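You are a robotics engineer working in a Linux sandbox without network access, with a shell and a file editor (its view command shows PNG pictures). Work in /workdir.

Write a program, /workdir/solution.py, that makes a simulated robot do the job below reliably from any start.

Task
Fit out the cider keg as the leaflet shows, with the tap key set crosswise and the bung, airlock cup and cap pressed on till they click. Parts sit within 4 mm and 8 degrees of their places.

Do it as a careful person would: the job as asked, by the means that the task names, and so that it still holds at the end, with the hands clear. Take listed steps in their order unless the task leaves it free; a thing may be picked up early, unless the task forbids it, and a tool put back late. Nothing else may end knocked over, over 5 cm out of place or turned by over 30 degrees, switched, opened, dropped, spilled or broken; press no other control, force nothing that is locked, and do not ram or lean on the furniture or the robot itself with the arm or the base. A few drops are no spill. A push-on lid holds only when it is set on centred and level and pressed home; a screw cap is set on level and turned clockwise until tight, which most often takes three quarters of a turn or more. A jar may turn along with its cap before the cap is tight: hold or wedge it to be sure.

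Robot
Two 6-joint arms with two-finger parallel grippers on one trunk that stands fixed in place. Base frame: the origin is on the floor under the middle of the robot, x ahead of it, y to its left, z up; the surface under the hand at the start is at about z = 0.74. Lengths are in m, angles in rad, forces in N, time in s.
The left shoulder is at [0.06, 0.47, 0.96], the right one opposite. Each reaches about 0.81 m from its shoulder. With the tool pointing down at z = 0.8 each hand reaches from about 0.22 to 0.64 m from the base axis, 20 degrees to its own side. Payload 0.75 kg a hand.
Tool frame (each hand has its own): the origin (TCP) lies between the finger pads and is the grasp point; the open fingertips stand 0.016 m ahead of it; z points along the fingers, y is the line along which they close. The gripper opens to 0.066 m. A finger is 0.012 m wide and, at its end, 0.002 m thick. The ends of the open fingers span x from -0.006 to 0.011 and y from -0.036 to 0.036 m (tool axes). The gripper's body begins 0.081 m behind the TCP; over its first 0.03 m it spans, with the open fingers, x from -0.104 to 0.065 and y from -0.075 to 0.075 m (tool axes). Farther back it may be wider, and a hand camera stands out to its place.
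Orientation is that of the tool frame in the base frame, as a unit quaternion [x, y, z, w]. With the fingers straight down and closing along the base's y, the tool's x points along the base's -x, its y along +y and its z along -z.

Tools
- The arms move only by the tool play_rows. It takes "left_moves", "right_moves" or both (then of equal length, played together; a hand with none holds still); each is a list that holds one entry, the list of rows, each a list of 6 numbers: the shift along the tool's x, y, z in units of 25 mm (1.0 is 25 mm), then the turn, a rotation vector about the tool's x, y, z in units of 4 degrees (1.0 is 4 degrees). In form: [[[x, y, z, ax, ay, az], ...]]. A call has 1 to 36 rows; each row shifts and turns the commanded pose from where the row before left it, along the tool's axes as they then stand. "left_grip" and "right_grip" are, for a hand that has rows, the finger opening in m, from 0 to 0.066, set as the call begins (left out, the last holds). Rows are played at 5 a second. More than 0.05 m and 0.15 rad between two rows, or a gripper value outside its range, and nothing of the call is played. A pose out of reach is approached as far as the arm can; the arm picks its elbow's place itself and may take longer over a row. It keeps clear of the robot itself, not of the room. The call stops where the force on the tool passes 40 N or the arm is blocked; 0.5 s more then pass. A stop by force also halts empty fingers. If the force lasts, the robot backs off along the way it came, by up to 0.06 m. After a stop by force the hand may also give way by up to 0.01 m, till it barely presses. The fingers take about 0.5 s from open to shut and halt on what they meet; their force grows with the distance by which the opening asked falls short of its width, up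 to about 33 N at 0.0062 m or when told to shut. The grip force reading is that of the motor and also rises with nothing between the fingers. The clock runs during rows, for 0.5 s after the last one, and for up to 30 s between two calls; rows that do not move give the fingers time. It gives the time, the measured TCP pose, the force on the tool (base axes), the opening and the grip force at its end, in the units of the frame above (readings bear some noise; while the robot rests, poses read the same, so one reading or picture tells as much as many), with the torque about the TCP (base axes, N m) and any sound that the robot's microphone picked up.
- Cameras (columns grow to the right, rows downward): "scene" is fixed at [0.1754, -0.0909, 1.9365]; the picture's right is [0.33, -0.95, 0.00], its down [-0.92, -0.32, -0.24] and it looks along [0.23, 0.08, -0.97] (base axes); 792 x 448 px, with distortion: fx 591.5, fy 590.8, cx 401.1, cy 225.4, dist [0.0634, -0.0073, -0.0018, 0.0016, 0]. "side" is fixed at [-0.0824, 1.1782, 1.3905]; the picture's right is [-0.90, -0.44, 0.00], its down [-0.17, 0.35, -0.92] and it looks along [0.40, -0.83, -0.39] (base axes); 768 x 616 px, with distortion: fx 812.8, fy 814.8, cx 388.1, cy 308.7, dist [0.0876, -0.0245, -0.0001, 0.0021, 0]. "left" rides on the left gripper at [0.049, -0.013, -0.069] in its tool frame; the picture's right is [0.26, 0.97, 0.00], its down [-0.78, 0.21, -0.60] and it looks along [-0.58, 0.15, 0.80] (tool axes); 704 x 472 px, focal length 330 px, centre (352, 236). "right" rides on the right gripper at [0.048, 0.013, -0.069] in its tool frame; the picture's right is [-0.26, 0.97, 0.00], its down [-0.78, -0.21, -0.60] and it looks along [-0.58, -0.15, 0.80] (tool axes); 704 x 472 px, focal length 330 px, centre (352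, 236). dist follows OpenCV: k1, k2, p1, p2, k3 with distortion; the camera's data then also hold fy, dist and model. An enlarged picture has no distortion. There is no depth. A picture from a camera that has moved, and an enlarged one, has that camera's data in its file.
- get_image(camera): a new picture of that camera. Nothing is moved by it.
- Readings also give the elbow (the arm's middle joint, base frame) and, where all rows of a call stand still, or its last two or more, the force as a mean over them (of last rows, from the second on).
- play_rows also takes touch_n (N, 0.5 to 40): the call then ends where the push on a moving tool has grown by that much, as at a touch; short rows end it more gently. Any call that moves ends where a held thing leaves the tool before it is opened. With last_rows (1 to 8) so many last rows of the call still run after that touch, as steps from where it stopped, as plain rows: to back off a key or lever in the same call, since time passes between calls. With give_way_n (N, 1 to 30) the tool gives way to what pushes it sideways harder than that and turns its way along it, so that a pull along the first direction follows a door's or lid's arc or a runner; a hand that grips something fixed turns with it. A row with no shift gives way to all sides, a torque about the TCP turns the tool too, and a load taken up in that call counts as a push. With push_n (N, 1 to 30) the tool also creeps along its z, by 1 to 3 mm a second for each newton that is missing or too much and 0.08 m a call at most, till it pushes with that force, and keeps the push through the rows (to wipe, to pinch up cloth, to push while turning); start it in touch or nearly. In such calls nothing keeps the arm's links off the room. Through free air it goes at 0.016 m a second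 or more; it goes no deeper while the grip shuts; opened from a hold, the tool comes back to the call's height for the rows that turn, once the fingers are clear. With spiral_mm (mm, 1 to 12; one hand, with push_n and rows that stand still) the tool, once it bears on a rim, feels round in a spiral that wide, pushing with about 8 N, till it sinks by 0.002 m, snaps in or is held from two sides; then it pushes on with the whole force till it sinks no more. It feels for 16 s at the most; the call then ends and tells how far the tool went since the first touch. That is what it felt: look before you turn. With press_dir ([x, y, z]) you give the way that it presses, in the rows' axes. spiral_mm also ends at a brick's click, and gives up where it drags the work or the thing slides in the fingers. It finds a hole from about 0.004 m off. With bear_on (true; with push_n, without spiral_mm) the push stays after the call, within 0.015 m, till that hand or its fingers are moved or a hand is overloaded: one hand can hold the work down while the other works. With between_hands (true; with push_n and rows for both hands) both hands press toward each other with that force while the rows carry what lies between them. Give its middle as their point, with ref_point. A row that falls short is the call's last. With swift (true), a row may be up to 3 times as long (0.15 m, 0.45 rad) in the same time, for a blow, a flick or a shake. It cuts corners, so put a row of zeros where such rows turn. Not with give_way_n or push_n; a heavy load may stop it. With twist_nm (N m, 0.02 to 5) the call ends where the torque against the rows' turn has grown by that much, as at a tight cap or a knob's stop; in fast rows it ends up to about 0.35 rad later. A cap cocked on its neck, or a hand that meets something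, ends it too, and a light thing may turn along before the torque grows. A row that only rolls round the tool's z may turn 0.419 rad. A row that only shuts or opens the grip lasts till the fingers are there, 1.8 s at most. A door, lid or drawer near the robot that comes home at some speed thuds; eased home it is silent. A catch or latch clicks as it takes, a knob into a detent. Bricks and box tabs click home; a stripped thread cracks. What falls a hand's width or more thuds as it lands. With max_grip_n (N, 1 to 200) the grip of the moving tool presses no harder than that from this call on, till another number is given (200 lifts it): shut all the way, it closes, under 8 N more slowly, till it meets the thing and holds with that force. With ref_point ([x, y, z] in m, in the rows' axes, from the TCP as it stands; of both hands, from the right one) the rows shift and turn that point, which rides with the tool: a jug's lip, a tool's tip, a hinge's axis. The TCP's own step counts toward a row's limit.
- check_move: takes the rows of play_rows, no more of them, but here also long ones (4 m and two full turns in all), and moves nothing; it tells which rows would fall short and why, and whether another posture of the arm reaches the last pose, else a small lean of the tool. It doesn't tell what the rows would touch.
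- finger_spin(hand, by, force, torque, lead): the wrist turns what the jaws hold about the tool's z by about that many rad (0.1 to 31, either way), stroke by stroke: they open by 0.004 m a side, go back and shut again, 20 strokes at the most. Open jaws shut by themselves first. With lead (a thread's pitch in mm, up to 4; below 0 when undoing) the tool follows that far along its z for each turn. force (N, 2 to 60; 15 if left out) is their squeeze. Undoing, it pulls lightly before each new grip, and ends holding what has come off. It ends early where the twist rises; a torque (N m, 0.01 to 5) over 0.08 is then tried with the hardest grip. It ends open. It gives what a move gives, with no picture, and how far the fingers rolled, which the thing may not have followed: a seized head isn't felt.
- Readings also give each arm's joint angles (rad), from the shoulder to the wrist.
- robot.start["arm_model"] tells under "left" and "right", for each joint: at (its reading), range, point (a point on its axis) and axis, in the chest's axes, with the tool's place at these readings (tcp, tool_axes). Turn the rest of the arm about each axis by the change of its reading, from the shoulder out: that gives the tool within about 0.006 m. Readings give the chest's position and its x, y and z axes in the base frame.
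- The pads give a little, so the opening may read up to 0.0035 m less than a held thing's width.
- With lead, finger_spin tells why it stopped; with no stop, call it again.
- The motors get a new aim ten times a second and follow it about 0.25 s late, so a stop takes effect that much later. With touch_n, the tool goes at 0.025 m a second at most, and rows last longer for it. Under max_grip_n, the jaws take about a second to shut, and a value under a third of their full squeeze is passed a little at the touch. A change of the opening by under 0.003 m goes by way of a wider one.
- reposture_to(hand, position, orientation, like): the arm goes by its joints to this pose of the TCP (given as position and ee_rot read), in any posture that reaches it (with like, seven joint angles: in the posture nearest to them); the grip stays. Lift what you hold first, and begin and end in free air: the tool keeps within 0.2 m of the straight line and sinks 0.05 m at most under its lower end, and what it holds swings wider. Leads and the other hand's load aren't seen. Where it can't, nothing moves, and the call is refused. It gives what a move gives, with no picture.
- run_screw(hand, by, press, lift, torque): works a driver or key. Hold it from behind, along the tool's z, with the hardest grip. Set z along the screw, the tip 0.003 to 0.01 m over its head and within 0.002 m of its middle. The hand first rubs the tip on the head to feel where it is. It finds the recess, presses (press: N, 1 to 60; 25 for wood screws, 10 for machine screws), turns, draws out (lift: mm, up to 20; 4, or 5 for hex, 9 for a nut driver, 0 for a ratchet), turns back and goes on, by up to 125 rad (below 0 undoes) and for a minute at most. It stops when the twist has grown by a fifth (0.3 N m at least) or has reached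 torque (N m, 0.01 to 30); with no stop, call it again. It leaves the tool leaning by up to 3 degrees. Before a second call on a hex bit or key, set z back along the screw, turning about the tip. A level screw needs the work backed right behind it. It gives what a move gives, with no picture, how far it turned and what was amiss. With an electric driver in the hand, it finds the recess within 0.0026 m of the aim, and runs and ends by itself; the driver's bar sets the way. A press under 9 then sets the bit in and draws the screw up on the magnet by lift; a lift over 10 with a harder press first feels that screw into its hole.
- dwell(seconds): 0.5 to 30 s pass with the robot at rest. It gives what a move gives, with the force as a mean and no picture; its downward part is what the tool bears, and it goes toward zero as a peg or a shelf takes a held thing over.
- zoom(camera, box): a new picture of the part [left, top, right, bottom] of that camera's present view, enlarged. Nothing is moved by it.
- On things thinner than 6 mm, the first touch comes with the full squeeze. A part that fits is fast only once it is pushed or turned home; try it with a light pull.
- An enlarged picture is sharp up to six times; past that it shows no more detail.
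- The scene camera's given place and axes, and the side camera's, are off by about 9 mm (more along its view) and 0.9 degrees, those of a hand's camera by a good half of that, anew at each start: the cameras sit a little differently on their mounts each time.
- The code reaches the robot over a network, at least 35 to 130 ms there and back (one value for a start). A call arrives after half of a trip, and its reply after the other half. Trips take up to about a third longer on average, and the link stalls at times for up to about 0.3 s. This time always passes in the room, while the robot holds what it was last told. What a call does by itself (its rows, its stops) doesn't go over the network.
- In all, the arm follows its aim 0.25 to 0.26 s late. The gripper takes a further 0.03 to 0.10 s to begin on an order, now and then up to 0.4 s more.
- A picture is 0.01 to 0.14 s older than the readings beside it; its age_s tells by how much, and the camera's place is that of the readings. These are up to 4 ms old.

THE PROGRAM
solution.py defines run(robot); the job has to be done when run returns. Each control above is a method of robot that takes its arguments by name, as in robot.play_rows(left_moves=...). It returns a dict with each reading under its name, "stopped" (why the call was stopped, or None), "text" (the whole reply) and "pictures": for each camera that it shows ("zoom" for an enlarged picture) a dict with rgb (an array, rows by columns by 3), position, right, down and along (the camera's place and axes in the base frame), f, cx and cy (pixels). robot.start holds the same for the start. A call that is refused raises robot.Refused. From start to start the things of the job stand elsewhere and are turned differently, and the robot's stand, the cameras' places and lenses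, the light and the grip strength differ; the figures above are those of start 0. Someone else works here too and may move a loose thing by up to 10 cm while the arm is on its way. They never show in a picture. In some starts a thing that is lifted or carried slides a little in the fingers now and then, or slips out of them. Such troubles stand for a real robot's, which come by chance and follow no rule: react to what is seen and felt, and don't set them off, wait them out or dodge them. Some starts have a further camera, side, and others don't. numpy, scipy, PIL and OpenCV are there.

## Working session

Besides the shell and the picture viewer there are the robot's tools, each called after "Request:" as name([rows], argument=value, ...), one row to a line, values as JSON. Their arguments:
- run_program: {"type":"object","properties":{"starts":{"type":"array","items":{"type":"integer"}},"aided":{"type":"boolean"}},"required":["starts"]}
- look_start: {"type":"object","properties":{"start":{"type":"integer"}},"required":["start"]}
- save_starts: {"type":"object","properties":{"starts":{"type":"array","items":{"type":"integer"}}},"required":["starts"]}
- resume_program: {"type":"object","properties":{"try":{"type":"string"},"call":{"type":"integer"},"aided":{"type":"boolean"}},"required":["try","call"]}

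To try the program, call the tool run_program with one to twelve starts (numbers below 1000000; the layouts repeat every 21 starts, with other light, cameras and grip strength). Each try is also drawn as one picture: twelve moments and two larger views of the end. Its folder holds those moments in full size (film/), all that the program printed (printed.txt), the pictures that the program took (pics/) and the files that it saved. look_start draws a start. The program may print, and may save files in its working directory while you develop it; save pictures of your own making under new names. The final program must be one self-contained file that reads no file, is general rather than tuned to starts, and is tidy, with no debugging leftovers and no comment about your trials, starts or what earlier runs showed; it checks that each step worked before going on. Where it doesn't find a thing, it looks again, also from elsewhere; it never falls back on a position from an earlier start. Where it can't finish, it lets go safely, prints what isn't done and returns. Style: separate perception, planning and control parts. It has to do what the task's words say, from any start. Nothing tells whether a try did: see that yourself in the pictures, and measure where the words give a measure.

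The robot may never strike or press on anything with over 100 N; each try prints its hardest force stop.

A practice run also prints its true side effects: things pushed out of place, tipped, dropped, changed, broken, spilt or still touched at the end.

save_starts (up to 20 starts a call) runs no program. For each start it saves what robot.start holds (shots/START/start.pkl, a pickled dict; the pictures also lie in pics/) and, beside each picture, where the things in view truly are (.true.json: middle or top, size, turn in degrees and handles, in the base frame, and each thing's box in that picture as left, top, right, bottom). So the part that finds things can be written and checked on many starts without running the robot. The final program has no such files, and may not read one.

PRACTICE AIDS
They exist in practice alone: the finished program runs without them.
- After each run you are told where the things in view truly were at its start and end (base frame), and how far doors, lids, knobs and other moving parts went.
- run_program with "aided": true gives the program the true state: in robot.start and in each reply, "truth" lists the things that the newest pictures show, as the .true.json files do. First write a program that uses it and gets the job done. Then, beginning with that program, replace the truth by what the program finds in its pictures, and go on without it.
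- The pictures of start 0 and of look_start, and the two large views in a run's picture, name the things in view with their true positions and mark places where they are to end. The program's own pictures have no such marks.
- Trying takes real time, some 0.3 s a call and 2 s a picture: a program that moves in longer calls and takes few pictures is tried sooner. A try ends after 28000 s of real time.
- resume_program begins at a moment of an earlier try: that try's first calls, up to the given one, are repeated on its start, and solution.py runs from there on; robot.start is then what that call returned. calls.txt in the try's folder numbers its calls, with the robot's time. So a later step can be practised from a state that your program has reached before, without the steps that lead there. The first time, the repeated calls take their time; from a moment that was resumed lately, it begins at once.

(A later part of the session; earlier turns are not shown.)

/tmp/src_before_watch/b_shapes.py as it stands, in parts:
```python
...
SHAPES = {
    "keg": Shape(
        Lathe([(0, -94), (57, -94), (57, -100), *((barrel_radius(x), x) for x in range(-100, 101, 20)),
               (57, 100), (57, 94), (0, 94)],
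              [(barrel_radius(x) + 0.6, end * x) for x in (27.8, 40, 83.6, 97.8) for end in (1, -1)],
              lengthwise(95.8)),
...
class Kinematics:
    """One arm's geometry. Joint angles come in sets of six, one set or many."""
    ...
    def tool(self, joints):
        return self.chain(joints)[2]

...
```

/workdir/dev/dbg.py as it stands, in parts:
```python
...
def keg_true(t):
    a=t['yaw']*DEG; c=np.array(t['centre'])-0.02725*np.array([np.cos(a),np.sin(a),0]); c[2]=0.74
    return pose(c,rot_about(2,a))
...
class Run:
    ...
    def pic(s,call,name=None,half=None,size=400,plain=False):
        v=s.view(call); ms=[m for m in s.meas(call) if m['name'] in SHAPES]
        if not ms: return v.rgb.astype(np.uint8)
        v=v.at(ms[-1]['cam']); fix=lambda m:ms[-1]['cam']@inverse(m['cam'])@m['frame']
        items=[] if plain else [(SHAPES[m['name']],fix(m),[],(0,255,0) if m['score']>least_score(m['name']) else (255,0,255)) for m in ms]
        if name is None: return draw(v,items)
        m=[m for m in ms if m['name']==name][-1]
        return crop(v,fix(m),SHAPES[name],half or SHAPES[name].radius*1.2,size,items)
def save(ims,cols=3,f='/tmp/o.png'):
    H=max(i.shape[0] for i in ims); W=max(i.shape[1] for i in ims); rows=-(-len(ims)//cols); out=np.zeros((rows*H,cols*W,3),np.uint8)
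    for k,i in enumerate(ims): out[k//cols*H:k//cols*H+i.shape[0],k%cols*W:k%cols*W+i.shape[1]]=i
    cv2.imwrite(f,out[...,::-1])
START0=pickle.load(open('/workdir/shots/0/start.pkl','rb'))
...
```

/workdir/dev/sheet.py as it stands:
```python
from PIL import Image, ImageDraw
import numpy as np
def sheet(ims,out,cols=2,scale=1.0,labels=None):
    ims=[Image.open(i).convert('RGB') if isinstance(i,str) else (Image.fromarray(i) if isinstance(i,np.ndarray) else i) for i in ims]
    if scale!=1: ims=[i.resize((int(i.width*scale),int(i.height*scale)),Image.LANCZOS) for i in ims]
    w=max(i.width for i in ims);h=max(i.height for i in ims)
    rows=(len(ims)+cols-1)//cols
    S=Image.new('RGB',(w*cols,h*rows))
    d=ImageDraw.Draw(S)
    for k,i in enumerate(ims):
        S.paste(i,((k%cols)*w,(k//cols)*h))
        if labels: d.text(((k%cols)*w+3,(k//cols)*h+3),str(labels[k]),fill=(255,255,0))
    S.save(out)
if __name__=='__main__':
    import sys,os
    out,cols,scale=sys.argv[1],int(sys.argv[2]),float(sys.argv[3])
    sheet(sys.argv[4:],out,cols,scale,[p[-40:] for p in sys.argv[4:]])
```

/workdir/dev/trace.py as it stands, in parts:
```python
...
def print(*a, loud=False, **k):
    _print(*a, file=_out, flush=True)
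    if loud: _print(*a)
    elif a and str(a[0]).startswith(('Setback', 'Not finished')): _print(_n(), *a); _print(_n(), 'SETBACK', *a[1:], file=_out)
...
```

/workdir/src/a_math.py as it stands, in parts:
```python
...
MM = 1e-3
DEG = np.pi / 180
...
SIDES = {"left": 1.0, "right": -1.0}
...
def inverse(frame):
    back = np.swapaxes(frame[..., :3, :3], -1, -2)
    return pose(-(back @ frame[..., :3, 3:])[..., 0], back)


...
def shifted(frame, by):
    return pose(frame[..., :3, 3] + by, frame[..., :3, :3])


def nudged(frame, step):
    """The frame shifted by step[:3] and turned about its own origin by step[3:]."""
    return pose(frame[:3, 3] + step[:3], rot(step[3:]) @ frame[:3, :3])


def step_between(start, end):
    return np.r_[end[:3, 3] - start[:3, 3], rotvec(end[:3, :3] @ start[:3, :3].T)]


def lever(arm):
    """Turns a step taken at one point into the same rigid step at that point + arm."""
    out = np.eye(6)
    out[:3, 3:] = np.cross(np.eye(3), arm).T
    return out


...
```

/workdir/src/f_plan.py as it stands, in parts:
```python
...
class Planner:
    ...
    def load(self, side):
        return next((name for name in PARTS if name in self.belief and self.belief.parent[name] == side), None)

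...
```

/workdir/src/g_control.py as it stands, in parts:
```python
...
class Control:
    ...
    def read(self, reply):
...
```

Request:
run_program(starts=[63,65,67,68,69,71,72,74,76,78,80,82])

```text
start 63: the program ran to its end; ended at 486 s after 357 calls; force stops 0; side effects: none; picture: runs/043_start63/film.png
truly, at the start (base frame, m): oak keg middle [0.424, 0.105, 0.831], turned -160.0 degrees; tap key middle [0.545, 0.334, 0.811], turned -112.0 degrees; dial thermometer middle [0.291, 0.416, 0.778], turned -178.0 degrees; airlock bell middle [0.446, -0.281, 0.763], turned 42.0 degrees; bored bung middle [0.403, 0.336, 0.755], turned -109.0 degrees; airlock cup middle [0.323, -0.269, 0.779], turned -42.0 degrees; airlock cap middle [0.434, -0.351, 0.753], turned -129.0 degrees; tall fitting block middle [0.557, 0.364, 0.776], turned -112.0 degrees; low fitting block middle [0.54, -0.2, 0.754], turned -90.0 degrees
truly, at the end (base frame, m): oak keg middle [0.424, 0.105, 0.831], turned -160.0 degrees; tap key middle [0.316, 0.065, 0.815], turned -69.0 degrees; dial thermometer middle [0.499, 0.132, 0.901], turned 38.0 degrees; airlock bell middle [0.45, 0.115, 0.973], turned 173.0 degrees; bored bung middle [0.45, 0.114, 0.918], turned 180.0 degrees; airlock cup middle [0.45, 0.114, 0.951], turned -110.0 degrees; airlock cap middle [0.45, 0.114, 0.99], turned 2.0 degrees
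real 514 s cpu 41 s calls 357 pics 185

start 65: the program ran to its end; ended at 494 s after 356 calls; force stops 0; side effects: none; picture: runs/043_start65/film.png
truly, at the start (base frame, m): oak keg middle [0.47, -0.101, 0.831], turned 52.0 degrees; tap key middle [0.638, 0.147, 0.811], turned -64.0 degrees; dial thermometer middle [0.476, 0.417, 0.778], turned -38.0 degrees; airlock bell middle [0.456, -0.295, 0.763], turned -92.0 degrees; bored bung middle [0.427, 0.088, 0.755], turned -91.0 degrees; airlock cup middle [0.588, -0.422, 0.779], turned 28.0 degrees; airlock cap middle [0.379, -0.354, 0.753], turned 96.0 degrees; low fitting block middle [0.54, -0.3, 0.754], turned -90.0 degrees
truly, at the end (base frame, m): oak keg middle [0.47, -0.101, 0.831], turned 52.0 degrees; tap key middle [0.54, -0.01, 0.815], turned -37.0 degrees; dial thermometer middle [0.422, -0.164, 0.901], turned -148.0 degrees; airlock bell middle [0.453, -0.122, 0.973], turned -128.0 degrees; bored bung middle [0.453, -0.123, 0.918], turned -59.0 degrees; airlock cup middle [0.453, -0.123, 0.951], turned 21.0 degrees; airlock cap middle [0.453, -0.123, 0.99], turned 20.0 degrees
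real 518 s cpu 40 s calls 356 pics 187

start 67: the program ran to its end; ended at 553 s after 371 calls; force stops 0; side effects: none; picture: runs/043_start67/film.png
truly, at the start (base frame, m): oak keg middle [0.421, -0.026, 0.831], turned -13.0 degrees; tap key middle [0.536, 0.133, 0.811], turned -88.0 degrees; dial thermometer middle [0.347, 0.213, 0.778], turned 114.0 degrees; airlock bell middle [0.638, -0.097, 0.763], turned 5.0 degrees; bored bung middle [0.69, 0.22, 0.755], turned 104.0 degrees; airlock cup middle [0.592, -0.393, 0.779], turned -5.0 degrees; airlock cap middle [0.403, -0.236, 0.753], turned -53.0 degrees; tall fitting block middle [0.535, 0.166, 0.776], turned -88.0 degrees
truly, at the end (base frame, m): oak keg middle [0.421, -0.026, 0.831], turned -13.0 degrees; tap key middle [0.533, -0.051, 0.815], turned -106.0 degrees; dial thermometer middle [0.344, -0.008, 0.901], turned -27.0 degrees; airlock bell middle [0.395, -0.019, 0.973], turned 24.0 degrees; bored bung middle [0.394, -0.02, 0.918], turned 93.0 degrees; airlock cup middle [0.394, -0.02, 0.951], turned -7.0 degrees; airlock cap middle [0.394, -0.02, 0.99], turned -125.0 degrees
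real 531 s cpu 50 s calls 371 pics 178

start 68: the program ran to its end; ended at 585 s after 422 calls; force stops 0; side effects: none; picture: runs/043_start68/film.png
truly, at the start (base frame, m): oak keg middle [0.37, -0.064, 0.831], turned 3.0 degrees; tap key middle [0.626, 0.135, 0.811], turned -93.0 degrees; dial thermometer middle [0.343, 0.226, 0.778], turned -76.0 degrees; airlock bell middle [0.501, 0.127, 0.763], turned -32.0 degrees; bored bung middle [0.473, 0.281, 0.755], turned -10.0 degrees; airlock cup middle [0.494, -0.185, 0.779], turned 8.0 degrees; airlock cap middle [0.372, -0.249, 0.753], turned 27.0 degrees
truly, at the end (base frame, m): oak keg middle [0.37, -0.064, 0.831], turned 3.0 degrees; tap key middle [0.484, -0.058, 0.815], turned -84.0 degrees; dial thermometer middle [0.29, -0.068, 0.901], turned -141.0 degrees; airlock bell middle [0.34, -0.065, 0.973], turned -18.0 degrees; bored bung middle [0.342, -0.065, 0.918], turned 52.0 degrees; airlock cup middle [0.342, -0.065, 0.951], turned -20.0 degrees; airlock cap middle [0.342, -0.065, 0.99], turned -41.0 degrees
real 593 s cpu 49 s calls 422 pics 199

start 69: the program ran to its end; ended at 632 s after 456 calls; force stops 0; side effects: none; picture: runs/043_start69/film.png
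truly, at the start (base frame, m): oak keg middle [0.383, -0.084, 0.831], turned -6.0 degrees; tap key middle [0.546, 0.287, 0.811], turned -74.0 degrees; dial thermometer middle [0.365, 0.322, 0.778], turned -133.0 degrees; airlock bell middle [0.589, -0.106, 0.763], turned -64.0 degrees; bored bung middle [0.601, 0.108, 0.755], turned 83.0 degrees; airlock cup middle [0.585, -0.417, 0.779], turned 128.0 degrees; airlock cap middle [0.411, -0.267, 0.753], turned 26.0 degrees; tall fitting block middle [0.537, 0.318, 0.776], turned -74.0 degrees
truly, at the end (base frame, m): oak keg middle [0.376, 0.005, 0.831], turned -8.0 degrees; tap key middle [0.49, -0.011, 0.815], turned -98.0 degrees; dial thermometer middle [0.297, 0.015, 0.901], turned -105.0 degrees; airlock bell middle [0.35, 0.009, 0.973], turned -33.0 degrees; bored bung middle [0.349, 0.008, 0.918], turned 73.0 degrees; airlock cup middle [0.349, 0.008, 0.951], turned -130.0 degrees; airlock cap middle [0.349, 0.008, 0.99], turned -13.0 degrees
#85 Setback: the keg is not where it was
real 610 s cpu 56 s calls 456 pics 217

start 71: the program ran to its end; ended at 729 s after 512 calls; force stops 0; side effects: none; picture: runs/043_start71/film.png
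truly, at the start (base frame, m): oak keg middle [0.543, -0.035, 0.831], turned -66.0 degrees; tap key middle [0.535, 0.296, 0.811], turned -80.0 degrees; dial thermometer middle [0.461, 0.334, 0.778], turned 132.0 degrees; airlock bell middle [0.517, -0.291, 0.763], turned -22.0 degrees; bored bung middle [0.293, 0.251, 0.755], turned -171.0 degrees; airlock cup middle [0.343, -0.269, 0.779], turned 78.0 degrees; airlock cap middle [0.411, -0.258, 0.753], turned 58.0 degrees; tall fitting block middle [0.529, 0.329, 0.776], turned -80.0 degrees
truly, at the end (base frame, m): oak keg middle [0.543, -0.035, 0.831], turned -66.0 degrees; tap key middle [0.59, -0.14, 0.815], turned -157.0 degrees; dial thermometer middle [0.51, 0.037, 0.901], turned -8.0 degrees; airlock bell middle [0.532, -0.01, 0.973], turned 70.0 degrees; bored bung middle [0.532, -0.01, 0.918], turned -88.0 degrees; airlock cup middle [0.532, -0.01, 0.951], turned -167.0 degrees; airlock cap middle [0.532, -0.01, 0.989], turned -12.0 degrees
#259 Setback: the cup is stuck
#280 Setback: the cup is not where it was
#394 Setback: the cap is not where it was
#411 Setback: the cap is not where it was
#476 Setback: the right hand is held up
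real 694 s cpu 56 s calls 512 pics 246

start 72: the program ran to its end; ended at 613 s after 441 calls; force stops 0; side effects: none; picture: runs/043_start72/film.png
truly, at the start (base frame, m): oak keg middle [0.577, 0.142, 0.831], turned 2.0 degrees; tap key middle [0.53, 0.333, 0.811], turned -117.0 degrees; dial thermometer middle [0.359, 0.506, 0.778], turned 151.0 degrees; airlock bell middle [0.501, -0.039, 0.763], turned 63.0 degrees; bored bung middle [0.355, 0.013, 0.755], turned 81.0 degrees; airlock cup middle [0.428, -0.029, 0.779], turned 54.0 degrees; airlock cap middle [0.435, -0.299, 0.753], turned 154.0 degrees; low fitting block middle [0.54, -0.2, 0.754], turned -90.0 degrees; tall fitting block middle [0.545, 0.363, 0.776], turned -117.0 degrees
truly, at the end (base frame, m): oak keg middle [0.515, 0.183, 0.831], turned 8.0 degrees; tap key middle [0.628, 0.199, 0.815], turned -80.0 degrees; dial thermometer middle [0.436, 0.172, 0.901], turned 58.0 degrees; airlock bell middle [0.486, 0.179, 0.973], turned 42.0 degrees; bored bung middle [0.488, 0.179, 0.918], turned 72.0 degrees; airlock cup middle [0.488, 0.179, 0.951], turned 91.0 degrees; airlock cap middle [0.488, 0.179, 0.989], turned 31.0 degrees
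#43 Setback: the keg is not where it was
real 639 s cpu 57 s calls 441 pics 219

start 74: the program ran to its end; ended at 703 s after 462 calls; force stops 0; side effects: none; picture: runs/043_start74/film.png
truly, at the start (base frame, m): oak keg middle [0.526, 0.03, 0.831], turned -3.0 degrees; tap key middle [0.617, 0.168, 0.811], turned -90.0 degrees; dial thermometer middle [0.581, 0.508, 0.778], turned 136.0 degrees; airlock bell middle [0.395, -0.352, 0.763], turned -71.0 degrees; bored bung middle [0.392, 0.164, 0.755], turned -124.0 degrees; airlock cup middle [0.44, -0.11, 0.779], turned -145.0 degrees; airlock cap middle [0.283, -0.284, 0.753], turned 48.0 degrees; low fitting block middle [0.54, -0.2, 0.754], turned -90.0 degrees; tall fitting block middle [0.617, 0.201, 0.776], turned -90.0 degrees
truly, at the end (base frame, m): oak keg middle [0.529, 0.004, 0.831], turned -18.0 degrees; tap key middle [0.639, -0.031, 0.815], turned -110.0 degrees; dial thermometer middle [0.454, 0.028, 0.901], turned 36.0 degrees; airlock bell middle [0.503, 0.011, 0.973], turned 65.0 degrees; bored bung middle [0.504, 0.013, 0.918], turned 180.0 degrees; airlock cup middle [0.504, 0.013, 0.951], turned 165.0 degrees; airlock cap middle [0.504, 0.012, 0.99], turned 175.0 degrees
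#248 Setback: a part is no longer in its place
#399 Setback: the cap is not where it was
real 701 s cpu 57 s calls 462 pics 236

start 76: the program ran to its end; ended at 307 s after 187 calls; force stops 0; side effects: ck key is still touched; picture: runs/043_start76/film.png
truly, at the start (base frame, m): oak keg middle [0.587, -0.047, 0.831], turned -87.0 degrees; tap key middle [0.633, 0.181, 0.811], turned -91.0 degrees; dial thermometer middle [0.43, 0.421, 0.778], turned -91.0 degrees; airlock bell middle [0.455, -0.353, 0.763], turned -5.0 degrees; bored bung middle [0.313, 0.032, 0.755], turned 154.0 degrees; airlock cup middle [0.466, -0.068, 0.779], turned -3.0 degrees; airlock cap middle [0.45, -0.225, 0.753], turned 49.0 degrees; low fitting block middle [0.59, -0.25, 0.754], turned -90.0 degrees; tall fitting block middle [0.634, 0.214, 0.776], turned -91.0 degrees
truly, at the end (base frame, m): oak keg middle [0.587, -0.047, 0.831], turned -87.0 degrees; tap key middle [0.371, 0.001, 1.078], turned -37.0 degrees; dial thermometer middle [0.43, 0.421, 0.778], turned -91.0 degrees; airlock bell middle [0.455, -0.353, 0.763], turned -5.0 degrees; bored bung middle [0.313, 0.032, 0.755], turned 154.0 degrees; airlock cup middle [0.466, -0.068, 0.779], turned -3.0 degrees; airlock cap middle [0.45, -0.225, 0.753], turned 49.0 degrees
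#70 Setback: the key is not where it was
#88 Setback: the key is not where it was
#106 Setback: the key is not where it was
#119 Setback: there is no room to put the key down
#137 Setback: the key is not where it was
#155 Setback: the key is not where it was
#168 Setback: there is no room to put the key down
#184 Setback: the key is not where it was
#187 Not finished (too many setbacks): the key is not fitted; the thermometer is not fitted; the bung is not fitted; the cup is not fitted; the bell is not fitted; the cap is not fitted
real 335 s cpu 29 s calls 187 pics 108

start 78: the program ran to its end; ended at 705 s after 508 calls; force stops 0; side effects: none; picture: runs/043_start78/film.png
truly, at the start (base frame, m): oak keg middle [0.559, -0.077, 0.831], turned -86.0 degrees; tap key middle [0.659, 0.202, 0.811], turned -87.0 degrees; dial thermometer middle [0.537, 0.411, 0.778], turned -67.0 degrees; airlock bell middle [0.477, -0.415, 0.763], turned 63.0 degrees; bored bung middle [0.512, 0.114, 0.755], turned 107.0 degrees; airlock cup middle [0.404, -0.064, 0.779], turned -95.0 degrees; airlock cap middle [0.484, -0.322, 0.753], turned -92.0 degrees; tall fitting block middle [0.657, 0.235, 0.776], turned -87.0 degrees
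truly, at the end (base frame, m): oak keg middle [0.56, -0.076, 0.831], turned -85.0 degrees; tap key middle [0.57, -0.19, 0.815], turned -175.0 degrees; dial thermometer middle [0.554, 0.003, 0.901], turned -100.0 degrees; airlock bell middle [0.558, -0.049, 0.973], turned -163.0 degrees; bored bung middle [0.558, -0.049, 0.918], turned -86.0 degrees; airlock cup middle [0.558, -0.049, 0.951], turned -40.0 degrees; airlock cap middle [0.558, -0.048, 0.99], turned 13.0 degrees
#197 Setback: the bung is not where it was
#237 Setback: the left hand is held up
#262 Setback: the left hand is held up
real 689 s cpu 57 s calls 508 pics 263

start 80: the program ran to its end; ended at 588 s after 401 calls; force stops 0; side effects: none; picture: runs/043_start80/film.png
truly, at the start (base frame, m): oak keg middle [0.553, -0.054, 0.831], turned -102.0 degrees; tap key middle [0.602, 0.168, 0.811], turned -104.0 degrees; dial thermometer middle [0.548, 0.364, 0.778], turned -24.0 degrees; airlock bell middle [0.4, -0.085, 0.763], turned -156.0 degrees; bored bung middle [0.363, 0.164, 0.755], turned 159.0 degrees; airlock cup middle [0.324, -0.34, 0.779], turned 164.0 degrees; airlock cap middle [0.302, -0.199, 0.753], turned -76.0 degrees; tall fitting block middle [0.61, 0.2, 0.776], turned -104.0 degrees
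truly, at the end (base frame, m): oak keg middle [0.553, -0.054, 0.831], turned -102.0 degrees; tap key middle [0.528, -0.166, 0.815], turned 166.0 degrees; dial thermometer middle [0.569, 0.023, 0.901], turned -127.0 degrees; airlock bell middle [0.559, -0.027, 0.973], turned -108.0 degrees; bored bung middle [0.558, -0.028, 0.918], turned 136.0 degrees; airlock cup middle [0.558, -0.028, 0.951], turned 81.0 degrees; airlock cap middle [0.558, -0.028, 0.99], turned 179.0 degrees
real 569 s cpu 50 s calls 401 pics 201

start 82: the program ran to its end; ended at 557 s after 410 calls; force stops 0; side effects: none; picture: runs/043_start82/film.png
truly, at the start (base frame, m): oak keg middle [0.503, 0.04, 0.831], turned -13.0 degrees; tap key middle [0.576, 0.255, 0.811], turned -67.0 degrees; dial thermometer middle [0.7, 0.395, 0.778], turned -25.0 degrees; airlock bell middle [0.595, -0.326, 0.763], turned -19.0 degrees; bored bung middle [0.455, 0.212, 0.755], turned 16.0 degrees; airlock cup middle [0.641, -0.112, 0.779], turned -137.0 degrees; airlock cap middle [0.525, -0.328, 0.753], turned 72.0 degrees
truly, at the end (base frame, m): oak keg middle [0.496, 0.017, 0.831], turned 11.0 degrees; tap key middle [0.608, 0.04, 0.815], turned -75.0 degrees; dial thermometer middle [0.419, 0.002, 0.901], turned 106.0 degrees; airlock bell middle [0.469, 0.013, 0.973], turned 64.0 degrees; bored bung middle [0.469, 0.012, 0.918], turned -33.0 degrees; airlock cup middle [0.469, 0.012, 0.951], turned -106.0 degrees; airlock cap middle [0.469, 0.012, 0.99], turned 43.0 degrees
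real 561 s cpu 57 s calls 410 pics 201
```

```bash
cd /workdir; awk -F'#' '$2+0>38 && $2+0<90' runs/043_start76/log.txt | grep -v "see s/[^k]\|/keg" | cut -c1-125 | head -70
```

```text
   #39 move l 573mm short[0.3 -1.2 -1.4][0.3 -0.1 -0.1] F[-8.1 5.4 -0.5]
   #40 see l/key 0.78 n65 d[0.9 -0.4 -0.2][0.0 -0.2 0.5] sd[1.7 1.5 1.4]
   #41 move l 58mm short[0.9 1.6 1.5][0.1 -0.3 0.3] F[-12.1 7.2 0.1]
   #42 see l/key 0.80 n65 d[0.1 -0.3 0.6][-0.1 -0.1 0.1] sd[0.7 0.6 0.7]
   #43 move l 35mm short[-0.8 -0.3 -0.2][-0.1 -0.0 -0.1] F[-13.2 9.1 0.5]
   #44 see l/key 0.84 n73 d[-0.2 0.1 0.8][0.1 0.1 0.1] sd[0.6 0.5 0.5]
   #45 move l 21mm short[0.7 0.2 1.1][-0.1 0.1 0.0] F[-11.3 6.8 1.4]
   #46 grip l 0 -> 42.9 F33
   #47 move l 1mm short[0.2 0.9 1.1][-0.1 -0.2 0.3] F[-15.1 10.4 0.9]
   #48 push l relax moved[0.4 -0.2 3.6][-0.0 -0.0 0.1] F[-13.9 10.0 -2.1] lead[0.0 -1.0 14.0 -2.0 -12.0 5.0]
   #49 grip l 66 -> 65.9 F0
   #50 move l 55mm short[-1.0 0.5 -3.8][0.0 0.2 0.1] F[15.3 -11.4 -1.0]
   #51 see l/key 0.81 n67 d[2.0 -0.1 -0.2][0.1 0.1 -0.3] sd[1.2 1.1 0.5]
#51 t=115 GRASP key L x-15 z40 w12 p40 o34 c11.3
   #52 grip l 34 -> 33.9 F0
   #53 move l 99mm short[1.1 -2.2 1.6][-0.2 -0.2 -0.1] F[-11.6 2.4 0.6]
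   #54 see l/key 0.69 n85 d[-2.0 -2.5 0.3][-0.1 -0.1 0.1] sd[0.9 0.9 0.8]
   #55 move l 57mm short[-0.1 1.2 -0.7][-0.1 -0.1 0.2] F[-11.5 4.5 2.1]
   #56 see l/key 0.74 n76 d[0.0 -0.9 0.5][-0.1 -0.2 0.2] sd[0.6 0.6 0.6]
   #57 move l 36mm short[-0.2 0.0 -0.1][-0.1 -0.3 0.2] F[-13.6 4.2 2.1]
   #58 see l/key 0.84 n69 d[0.1 -1.1 0.5][-0.0 -0.1 0.1] sd[0.5 0.6 0.5]
   #59 move l 20mm short[0.2 -0.3 2.3][-0.0 -0.1 -0.4] F[-13.0 5.5 2.0]
   #60 move l 2mm short[-1.3 0.3 -1.7][-0.2 0.3 0.3] F[-13.3 3.4 0.0]
   #61 move l 2mm short[0.9 -0.6 3.8][-0.1 -0.0 -0.2] F[12.1 -3.3 -1.1]
   #62 move l 4mm short[1.0 0.4 1.6][0.1 -0.2 0.0] F[-1.3 0.1 -4.8]
   #63 grip l 0 -> 10.9 F33
   #64 move l 69mm short[-0.6 -0.1 -1.6][-0.1 0.1 0.1] F[-2.7 1.3 -6.4]
   #65 see l/key 0.71 n46 d[0.5 -0.7 0.4][-1.5 -0.8 0.2] sd[1.4 1.9 1.2]
#65 t=136 PASS_OVER key
   #66 move l 407mm short[-1.9 0.2 1.0][-0.4 0.4 -0.2] F[2.9 -1.9 1.8]
   #67 push l relax moved[-0.4 0.3 1.2][-0.4 0.0 -0.1] F[-0.9 0.3 -2.1] lead[0.0 0.0 0.0 -4.0 -5.0 4.0]
#67 t=142 GRASP key R x-15 z40 w12 p60 o34 c3.9
   #68 grip r 34 -> 33.9 F0
   #69 move r 558mm short[-0.7 -0.2 1.6][0.2 -0.1 0.4] F[-9.5 -12.1 -9.3]
   #70 see r/key 0.32 n94 d[0.5 4.7 -1.7][2.2 -1.9 -1.8] sd[1.8 2.2 3.0]
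#70 SETBACK the key is not where it was
#70 t=148 GET_CLEAR
   #71 grip r 43 -> 42.9 F0
#71 t=150 SURVEY
   #72 move l 638mm short[-0.7 -0.5 4.0][0.8 -0.1 0.4] F[6.2 4.4 2.8]
   #73 move r 559mm short[-1.7 -0.4 0.7][-0.2 0.2 -0.4] F[6.7 -3.7 4.5]
#83 t=161 SEARCH_BY_HAND
#83 t=161 FIT key
#83 t=161 PASS_OVER key
   #84 move l 576mm short[-1.8 -1.0 2.6][-0.4 -0.1 -0.0] F[0.6 0.7 3.5]
   #85 push l relax moved[-0.1 -0.2 0.3][-0.1 0.1 0.0] F[-3.0 0.3 -2.2] lead[0.0 0.0 0.0 -3.0 0.0 1.0]
#85 t=170 GRASP key R x-15 z40 w12 p60 o34 c3.9
   #86 grip r 34 -> 33.9 F0
   #87 move r 560mm short[-2.5 1.4 3.6][0.7 -0.1 -0.0] F[-4.0 -7.9 -3.6]
   #88 see r/key 0.28 n58 d[-6.6 17.3 3.2][4.5 -1.9 -3.2] sd[1.7 4.0 3.7]
#88 SETBACK the key is not where it was
#88 t=176 GET_CLEAR
   #89 grip r 43 -> 42.9 F0
#89 t=177 SURVEY
```

```bash
cd /workdir; cat > /tmp/v.py <<'E'
exec(open('/workdir/dev/dbg.py').read())
R=Run('043_start76')
save([R.pic(65),R.pic(70),R.pic(88),R.pic(106)],2)
E
python /tmp/v.py; sed -n '/#33 /,/#39 /p' runs/043_start76/log.txt | grep -v "see" | cut -c1-140 | tail -6
```

```text
#37 t=81 FIT key
#37 t=81 PICK key
#37 t=81 TURN_KEY
   key_turning ('left', '[0.0 1.1 48.6]', '[0.0 0.0]', '25 c12.5')
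   #38 grip l 66 -> 65.9 F0
   #39 move l 573mm short[0.3 -1.2 -1.4][0.3 -0.1 -0.1] F[-8.1 5.4 -0.5]
```

View /tmp/o.png

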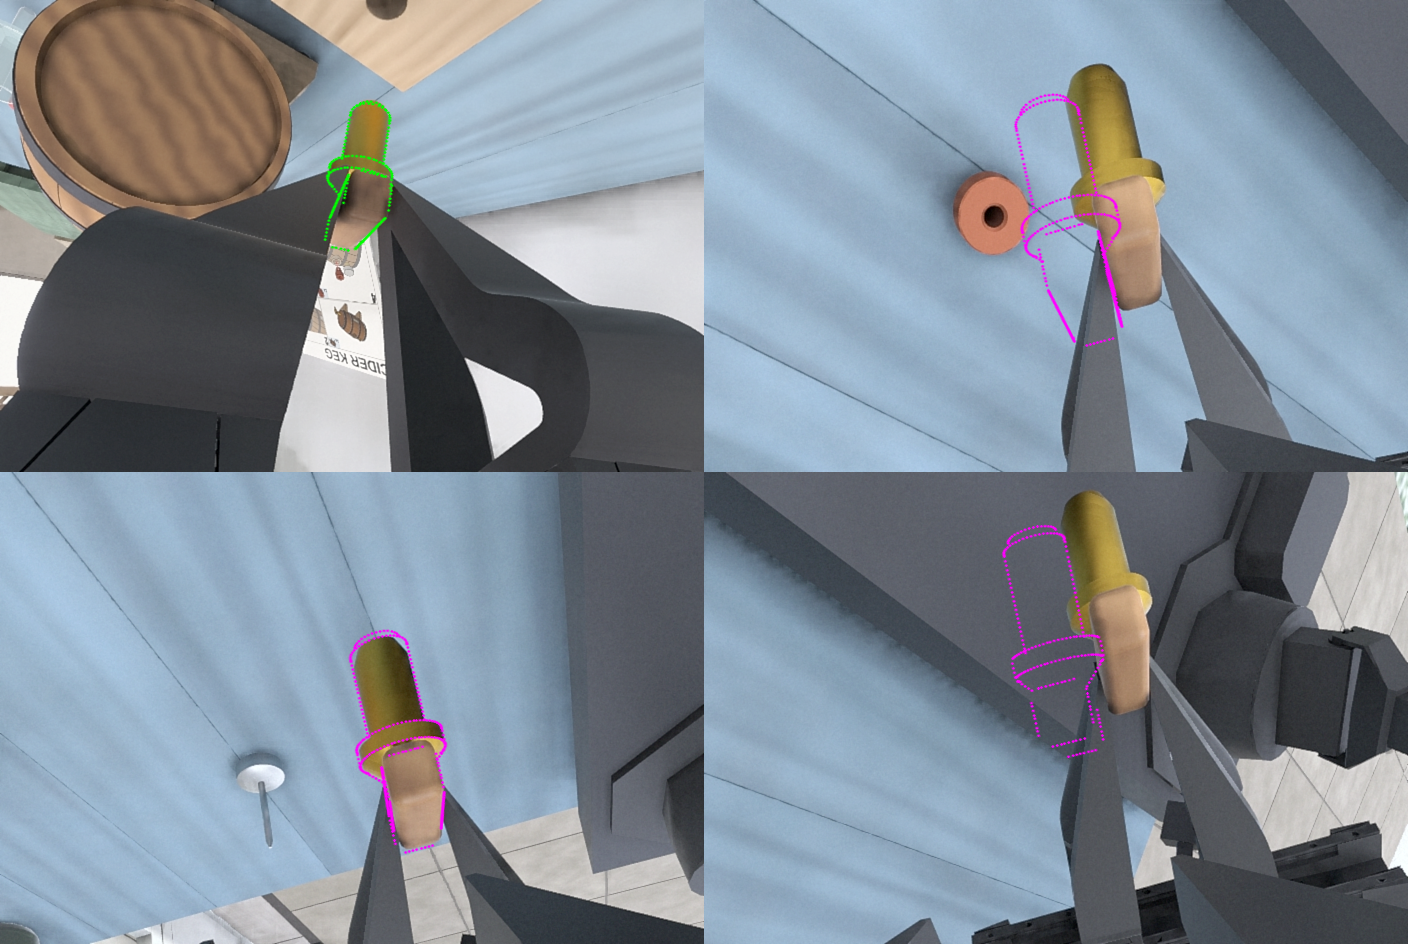

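```bash
cd /workdir; awk -F'#' '$2+0>10 && $2+0<38' runs/043_start76/log.txt | grep  "CALIB\|see [lr]" | cut -c1-125 | head -70; cat > /tmp/v.py <<'E'
exec(open('/workdir/dev/dbg.py').read())
R=Run('043_start76')
last=None
for m in R.T['meas']:
    if m['camera']!='scene' and m['call']!=last and m['call']<90:
        last=m['call']; s=m['camera']
        print(m['call'],s,(m['joints'][s]).round(2),(m['value'][s]/DEG).round(2))
E
python /tmp/v.py
```

```text
#13 t=9 CALIBRATE left
   #14 see l/left fingers 1.00 n41 d[-3.3 1.0 -1.5][0.0 -0.0 0.0] sd[4.0 4.0 4.0]
   #16 see l/keg 0.91 n159 d[7.0 20.6 -8.0][3.9 -1.5 -1.3] sd[24.0 24.1 12.0]
   #18 see l/keg 0.88 n170 d[1.4 -2.1 4.9][-0.8 -0.6 -0.1] sd[3.4 7.7 8.8]
   #20 see l/keg 0.87 n189 d[-3.0 -0.9 0.5][-0.1 0.2 -0.2] sd[2.6 2.7 1.8]
   #22 see l/keg 0.86 n189 d[1.7 1.6 -0.5][-0.0 0.0 0.0] sd[1.5 1.6 1.8]
   #24 see l/keg 0.87 n183 d[-0.1 0.1 -0.2][-0.0 0.0 0.0] sd[1.3 1.3 1.4]
#25 t=50 CALIBRATE right
   #26 see r/right fingers 0.79 n44 d[2.3 -3.4 3.6][-0.1 0.1 0.6] sd[4.0 4.0 4.0]
   #28 see r/keg 0.68 n208 d[35.7 8.1 -9.9][-2.0 -3.2 0.1] sd[27.1 28.7 11.7]
   #30 see r/keg 0.59 n202 d[-3.6 20.2 13.3][1.0 0.4 2.0] sd[6.7 6.2 5.7]
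   #32 see r/keg 0.90 n183 d[5.6 -5.1 1.8][-0.3 -0.6 -0.2] sd[2.9 3.2 2.3]
   #34 see r/keg 0.78 n192 d[-2.7 5.0 0.1][-0.2 -0.3 0.2] sd[1.8 1.9 1.9]
   #36 see r/keg 0.61 n191 d[-4.5 2.5 0.1][-0.0 0.1 -0.0] sd[1.5 1.7 1.5]
14 left [-0.66 -0.39  1.9  -0.01  1.63 -0.06] [0. 0. 0. 0. 0. 0.]
16 left [0.79 0.45 1.23 0.   0.91 0.05] [0. 0. 0. 0. 0. 0.]
18 left [ 1.46  0.71  1.2  -1.12  1.47  0.73] [-0.15 -0.17 -0.17  3.25 -1.35  1.06]
20 left [ 0.37  0.42  1.2   0.5   1.14 -2.1 ] [-0.49 -0.2   0.01  3.64 -1.6   0.16]
22 left [ 0.23  0.25  1.76  1.05  1.07 -1.03] [-0.43 -0.17 -0.    3.57 -1.76  0.28]
24 left [ 1.23  0.06  2.07 -1.29  0.75  0.83] [-0.46 -0.26  0.03  3.56 -1.66  0.25]
26 right [-0.66 -0.4   1.9  -0.01  1.64 -0.06] [0. 0. 0. 0. 0. 0.]
28 right [ 0.79  0.37  0.99 -0.08  1.43 -0.07] [ 0.  0.  0. -0.  0.  0.]
30 right [ 0.19  0.11  1.82  0.91  1.04 -0.57] [-2.07 -1.52 -0.89  4.3   3.09 -2.22]
32 right [ 1.09  0.18  1.43 -0.51  0.96  1.94] [-1.82 -1.2   0.01  3.72  0.58 -2.45]
34 right [ 1.29  0.05  1.97 -1.07  0.9   0.88] [-1.65 -1.13 -0.14  3.98  0.39 -2.45]
36 right [ 0.43  0.5   0.89  0.24  1.42 -1.74] [-1.86 -1.6   0.23  4.12  0.47 -2.27]
40 left [ 0.61  0.6   1.2  -0.41  0.95  0.73] [-2.47 -0.36  0.14  3.53 -1.69 -0.25]
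42 left [ 0.59  0.75  1.11 -0.42  0.89  0.72] [-2.47 -0.38  0.15  3.52 -1.68 -0.36]
44 left [ 0.57  0.85  1.02 -0.42  0.87  0.72] [-2.47 -0.32  0.1   3.52 -1.67 -0.38]
51 left [ 0.66  0.95  0.71 -0.55  1.27  1.15] [-2.46 -0.27  0.06  3.52 -1.66 -0.37]
54 left [ 0.21  0.6   1.31  0.65  0.96 -1.32] [-2.46 -0.25  0.01  3.53 -1.64 -0.39]
56 left [ 0.27  0.73  1.22  0.66  0.89 -1.3 ] [-2.5  -0.16 -0.13  3.53 -1.72 -0.35]
58 left [ 0.3   0.82  1.15  0.66  0.86 -1.28] [-2.51 -0.14 -0.13  3.52 -1.73 -0.28]
65 left [ 0.32  0.78  1.03  0.58  0.96 -1.14] [-2.53 -0.13 -0.13  3.53 -1.74 -0.23]
70 right [0.92 0.39 0.83 0.22 1.77 0.09] [-2.08 -1.47  0.05  4.05  0.34 -2.32]
88 right [ 1.03 -0.08  1.62  0.25  0.95 -0.55] [-2.08 -1.48  0.05  4.05  0.34 -2.29]
```

```bash
cd /workdir; cat > /tmp/v.py <<'E'
exec(open('/workdir/dev/dbg.py').read())
R=Run('043_start76')
save([R.pic(28),R.pic(30),R.pic(26),R.pic(36)],2)
E
python /tmp/v.py
```

```text
(no output)
```

View /tmp/o.png

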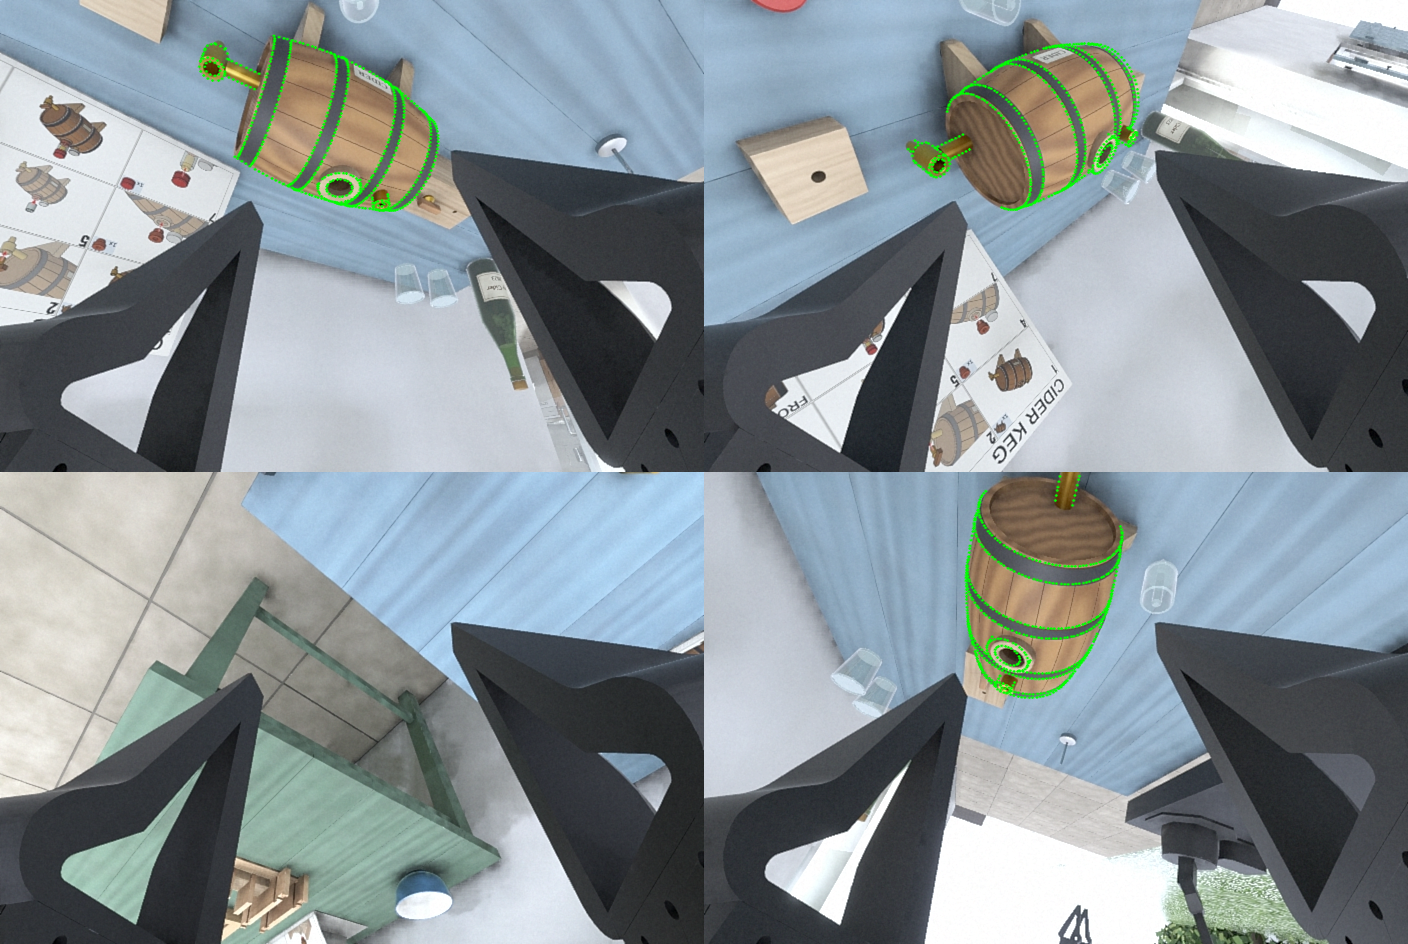

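```bash
cd /workdir; cat dev/ba.py | head -45; cat > /tmp/v.py <<'E'
exec(open('/workdir/dev/dbg.py').read())
R=Run('043_start76')
T=keg_true(dict(yaw=-87,centre=[0.587,-0.047,0.831]))
for m in R.T['meas']:
    if m['name']=='keg' and m['call']<90:
        d=step_between(T,m['value']['keg']); print(m['call'],m['camera'],(d[:3]*1e3).round(1),(d[3:]/DEG).round(2), 'fit', (step_between(m['expected'],m['frame'])[:3]*1e3).round(1), round(m['score'],2))
E
python /tmp/v.py
```

```text
from scipy.spatial import cKDTree
def shape_ba(make,P,obs,free,iters=5,sig=1.0,reach=lambda o:0.002,verbose=True):
    """obs: dicts with view(s), T, covers, C (pose prior cov), T0, optional kw for make"""
    P=dict(P); P0=dict(P)
    for it in range(iters):
        cache={}
        def get(k,kw):
            key=(k,tuple(sorted(kw.items())))
            if key not in cache: cache[key]=make(P if k is None else {**P,k:P[k]+1e-3},**kw)
            return cache[key]
        H=np.diag([1/(sig[k] if isinstance(sig,dict) else sig)**2 for k in free]); g=H@np.array([P0[k]-P[k] for k in free]); rms=[]
        for o in obs:
            views=o['views']; kws=o.get('kws',[{}]*len(views))
            for rep in range(2):
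                A=np.linalg.inv(o['C']); a=A@step_between(o['T'],o['T0']); B=np.zeros((6,len(free))); Hh=0; gg=0
                for v,kw in zip(views,kws):
                    S=get(None,kw); px=v.pixel_size(apply(o['T'],S.middle))
                    step=max(min(S.radius,0.5*v.size[1]*px)*12/300,2.5*px)
                    m=EdgeMatch(v,S,o['T'],o['covers'],reach(o),300)
                    if len(m.points)<5: continue
                    blur=max(0.8,reach(o)/px*0.5*0.6**it)
                    r,w,J=m.residuals(o['T'],blur); w=w/(blur**2+.5)*0.3
                    A=A+(J.T*w)@J; a=a+(J.T*w)@r
                    if rep==0: continue
                    eye=apply(inverse(o['T']),v.eye); Jp=np.zeros((len(r),len(free)))
                    for i,k in enumerate(free):
                        Q,_=get(k,kw).edges(eye,step); d,j=cKDTree(Q).query(m.points)
                        dd=(Q[j]-m.points)*(d<2e-5)[:,None]/1e-3
                        Jp[:,i]=np.sum((dd@o['T'][:3,:3].T)*J[:,:3],1)
                    B+=(J.T*w)@Jp; Hh=Hh+(Jp.T*w)@Jp; gg=gg+(Jp.T*w)@r; rms.append(np.sqrt((w*r*r).sum()/w.sum()))
                Ai=np.linalg.inv(A)
                if rep==0: o['T']=nudged(o['T'],Ai@a)
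                else: o['_']=(Ai,a,B); H=H+Hh-B.T@Ai@B; g=g+gg-B.T@Ai@a
        d=np.linalg.solve(H,g)
        for k,x in zip(free,d): P[k]+=x
        for o in obs: Ai,a,B=o['_']; o['T']=nudged(o['T'],Ai@(a-B@d))
        if verbose: print(it,'rms %.3f'%np.mean(rms),'max step %.2f'%np.abs(d).max())
    sd=np.sqrt(np.diag(np.linalg.inv(H)))
    print(', '.join('%s=%.2f(%.2f)'%(k,P[k],s) for k,s in zip(free,sd)))
    return P
def fingers0(gap): return Shape(*[Hull([(x,s*(gap/2/MM+y),z) for x,y,z in [(-6,0,16),(6,0,16),(-6,2,16),(6,2,16),(-28,0,-48),(28,0,-48),(-28,22,-48),(28,22,-48),(-20,0,-75),(20,0,-75),(-20,22,-75),(20,22,-75)]]) for s in(1,-1)])
16 left [-2.8 -7.   0. ] [0.01 0.01 0.07] fit [ 7.  20.6 -8. ] 0.91
18 left [ -3. -10.   0.] [0.01 0.01 0.13] fit [ 1.4 -2.1  4.9] 0.88
20 left [-1.6 -9.   0. ] [ 0.01 -0.   -0.15] fit [-3.  -0.9  0.5] 0.87
22 left [-2.1 -9.5  0. ] [ 0.    0.   -0.06] fit [ 1.7  1.6 -0.5] 0.86
24 left [-2.  -8.3  0. ] [ 0.02  0.01 -0.15] fit [-0.1  0.1 -0.2] 0.87
28 right [-2.  -8.4  0. ] [ 0.02  0.   -0.15] fit [35.7  8.1 -9.9] 0.68
30 right [ 7.7  2.  -0. ] [ 0.02 -0.01  0.83] fit [-3.6 20.2 13.3] 0.59
32 right [16.5 11.1 -0. ] [ 0.03 -0.05  1.62] fit [ 5.6 -5.1  1.8] 0.9
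34 right [16.9 11.6 -0. ] [ 0.04 -0.06  1.63] fit [-2.7  5.   0.1] 0.78
36 right [15.   9.8 -0. ] [ 0.06 -0.06  1.27] fit [-4.5  2.5  0.1] 0.61
75 scene [16.   9.4 -0.1] [ 0.04 -0.08  1.11] fit [ 0.1 -0.   0.9] 0.9
```

```bash
cd /workdir; ls runs/043_start76 | head; cat > /tmp/cal.py <<'E'
exec(open('/workdir/dev/dbg.py').read())
from scipy.optimize import least_squares
def truth(n):
    t=json.load(open(glob.glob('/workdir/shots/%d/pics/*scene.true.json'%(n%21))[0]))
    t=t if isinstance(t,list) else t.get('things',t)
    return keg_true([x for x in t if x['name']=='oak keg'][0])
def data(name,side,upto=40):
    R=Run(name); out=[]
    for m in R.T['meas']:
        if m['name']=='keg' and m['camera']==side and m['call']<upto and m['score']>0.5: out.append((m['joints'][side],inverse(m['cam'])@m['frame'],m['value'][side+' camera']))
    return R,out[:5]
def solve(name,side,extra=False):
    R,obs=data(name,side); A=Kinematics(side,START0); K=truth(R.n); mount=obs[0][2]
    def res(x,raw=False):
        r=[]
        for q,rel,_ in obs:
            k=shifted(A.tool(q+x[:6]),x[12:15])@nudged(mount,x[6:12])@rel
            d=lever(K[:3,:3]@SHAPES['keg'].middle)@step_between(nudged(K,np.r_[0,0,0,0,0,x[15]]),k); r.append(np.r_[d[:3]/MM/0.7,d[3:]/DEG/0.2])
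        if raw: return np.array(r)
        return np.r_[np.ravel(r),x[:6]/DEG/5,x[6:9]/MM/1.5,x[9:12]/DEG/0.5,x[12:15]/MM/(20 if extra else 0.01),x[15]/DEG/0.3]
    s=least_squares(res,np.zeros(16),x_scale=1e-3); x=s.x
    print(name[-7:],side[0],len(obs),'q',(x[:6]/DEG).round(1),'cam',(x[6:9]/MM).round(1),(x[9:12]/DEG).round(1),'base',(x[12:15]/MM).round(0),'chi %.0f'%(res(x,True)**2).sum())
    return res(x,True)
if __name__=='__main__':
    for f in sorted(glob.glob('/workdir/runs/043_start*')):
        if f.endswith('72'): continue
        for side in SIDES: solve(f.split('/')[-1],side)
    print(solve('043_start76','right')); solve('043_start76','right',True)
E
python /tmp/cal.py
```

```text
calls.txt
film
film.png
log.txt
pics
printed.txt
solution.py
trace.pkl
start63 l 5 q [-0.3 -0.1  0.   1.3 -0.8  1.9] cam [ 0.7  0.6 -1.3] [-0.1 -0.  -0.1] base [-0.  0.  0.] chi 3
start63 r 5 q [ 1.  -0.   0.  -3.3  0.3  0.9] cam [-1.4 -0.3  1.7] [-0.2  0.   0. ] base [0. 0. 0.] chi 9
start65 l 5 q [-0.3 -0.6  0.8  1.9 -2.3  6.3] cam [ 1.1  0.2 -1.9] [ 0.2 -0.1 -0.1] base [-0.  0. -0.] chi 11
start65 r 5 q [ 0.4  0.4 -0.4 -2.   0.8  0.7] cam [-1.3 -0.6  1.9] [-0.   0.1  0. ] base [0. 0. 0.] chi 14
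start67 l 5 q [ 0.8  0.6 -1.  -3.6  2.7 -0.4] cam [-3.3  2.2  4.5] [ 0.   0.2 -0.1] base [ 0. -0.  0.] chi 53
start67 r 5 q [-2.4 -0.1 -0.3  5.4  1.8 -0.2] cam [ 0.7  0.2 -0.2] [ 0.2 -0.1  0. ] base [-0. -0.  0.] chi 5
start68 l 5 q [-1.4  0.3 -0.3  2.7  1.8  1.9] cam [-0.8  0.1  0.8] [-0.3 -0.  -0. ] base [ 0. -0.  0.] chi 10
start68 r 5 q [-0.8 -0.5  0.5  2.6 -0.6  1.5] cam [ 0.4 -1.  -2.1] [-0.1 -0.   0.1] base [-0. -0.  0.] chi 5
start69 l 5 q [ 1.5  0.6 -0.4 -4.1 -1.3 -1.3] cam [-8.7  0.   0.8] [ 0.2 -0.6  0.3] base [ 0. -0.  0.] chi 15
start69 r 5 q [ 0.8  0.2 -0.3 -2.6  0.3 -0.4] cam [-0.4 -0.7  1.5] [0.1 0.1 0. ] base [ 0.  0. -0.] chi 9
start71 l 5 q [-0.1 -0.3  0.4  1.1 -1.9  0.1] cam [ 1.3  0.4 -1.1] [-0.  -0.  -0.1] base [-0.  0. -0.] chi 5
start71 r 5 q [-1.1 -0.2  0.1  2.8  0.3  1.9] cam [ 0.6 -0.  -0.9] [0.  0.1 0. ] base [-0. -0. -0.] chi 3
start74 l 5 q [ 0.   0.1 -0.2  0.2  0.2 -0.6] cam [-1.   0.3  0.8] [-0.2  0.  -0. ] base [ 0. -0.  0.] chi 4
start74 r 5 q [ 0.3 -0.1  0.  -0.9  0.2 -1.2] cam [-1.3 -0.2  0.9] [-0.1 -0.1 -0. ] base [0. 0. 0.] chi 3
start76 l 5 q [-1.  -0.5  0.4  3.5 -1.7  0.1] cam [ 1.9 -0.2 -2.2] [ 0.1  0.1 -0. ] base [-0.  0. -0.] chi 10
start76 r 5 q [-1.8 -2.4  2.   4.   0.4 -2.1] cam [  5.3   0.9 -10.3] [0.  0.3 0. ] base [-0. -0. -0.] chi 191
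start78 l 5 q [ 0.2  0.5 -0.8 -0.5  1.4  0.3] cam [-1.3  0.6  1.7] [-0.1 -0.  -0. ] base [ 0. -0.  0.] chi 6
start78 r 5 q [ 0.5  0.  -0.  -1.  -0.2 -2.5] cam [-0.3 -0.1 -0.5] [-0.  -0.1 -0. ] base [-0. -0. -0.] chi 2
start80 l 5 q [ 0.3 -0.2  0.4 -0.9 -1.   0.8] cam [ 0.1 -0.5 -1.1] [0.2 0.  0. ] base [-0.  0.  0.] chi 5
start80 r 5 q [-0.5  0.1 -0.4  1.   1.   3.8] cam [-1.2 -0.8  0.7] [-0.1  0.1  0.1] base [0. 0. 0.] chi 4
start82 l 5 q [-1.1 -0.4  0.2  4.1 -0.9 -0.6] cam [ 2.  -0.8 -3.4] [ 0.1 -0.3  0. ] base [-0.  0. -0.] chi 33
start82 r 5 q [-0.2 -0.3  0.3  0.7 -0.4 -3.3] cam [ 0.2 -0.1 -0.4] [-0.   0.1 -0. ] base [0. 0. 0.] chi 1
start76 r 5 q [-1.8 -2.4  2.   4.   0.4 -2.1] cam [  5.3   0.9 -10.3] [0.  0.3 0. ] base [-0. -0. -0.] chi 191
[[ 2.23  0.48  2.84  0.07 -3.65 -0.95]
 [-2.15  2.85 -1.52 -1.18  5.41 -0.12]
 [ 3.72  0.99  1.56 -1.94  1.86  0.25]
 [ 1.74 -1.79 -4.03 -3.2   0.14  1.59]
 [ 1.34  2.38  4.02 -0.71  5.79  0.89]]
start76 r 5 q [-3.3 -1.2 -0.   4.1  0.5 -2.7] cam [ 2.1 -1.7 -2. ] [-0.1  0.7  0.2] base [-25.   4.   2.] chi 47
```

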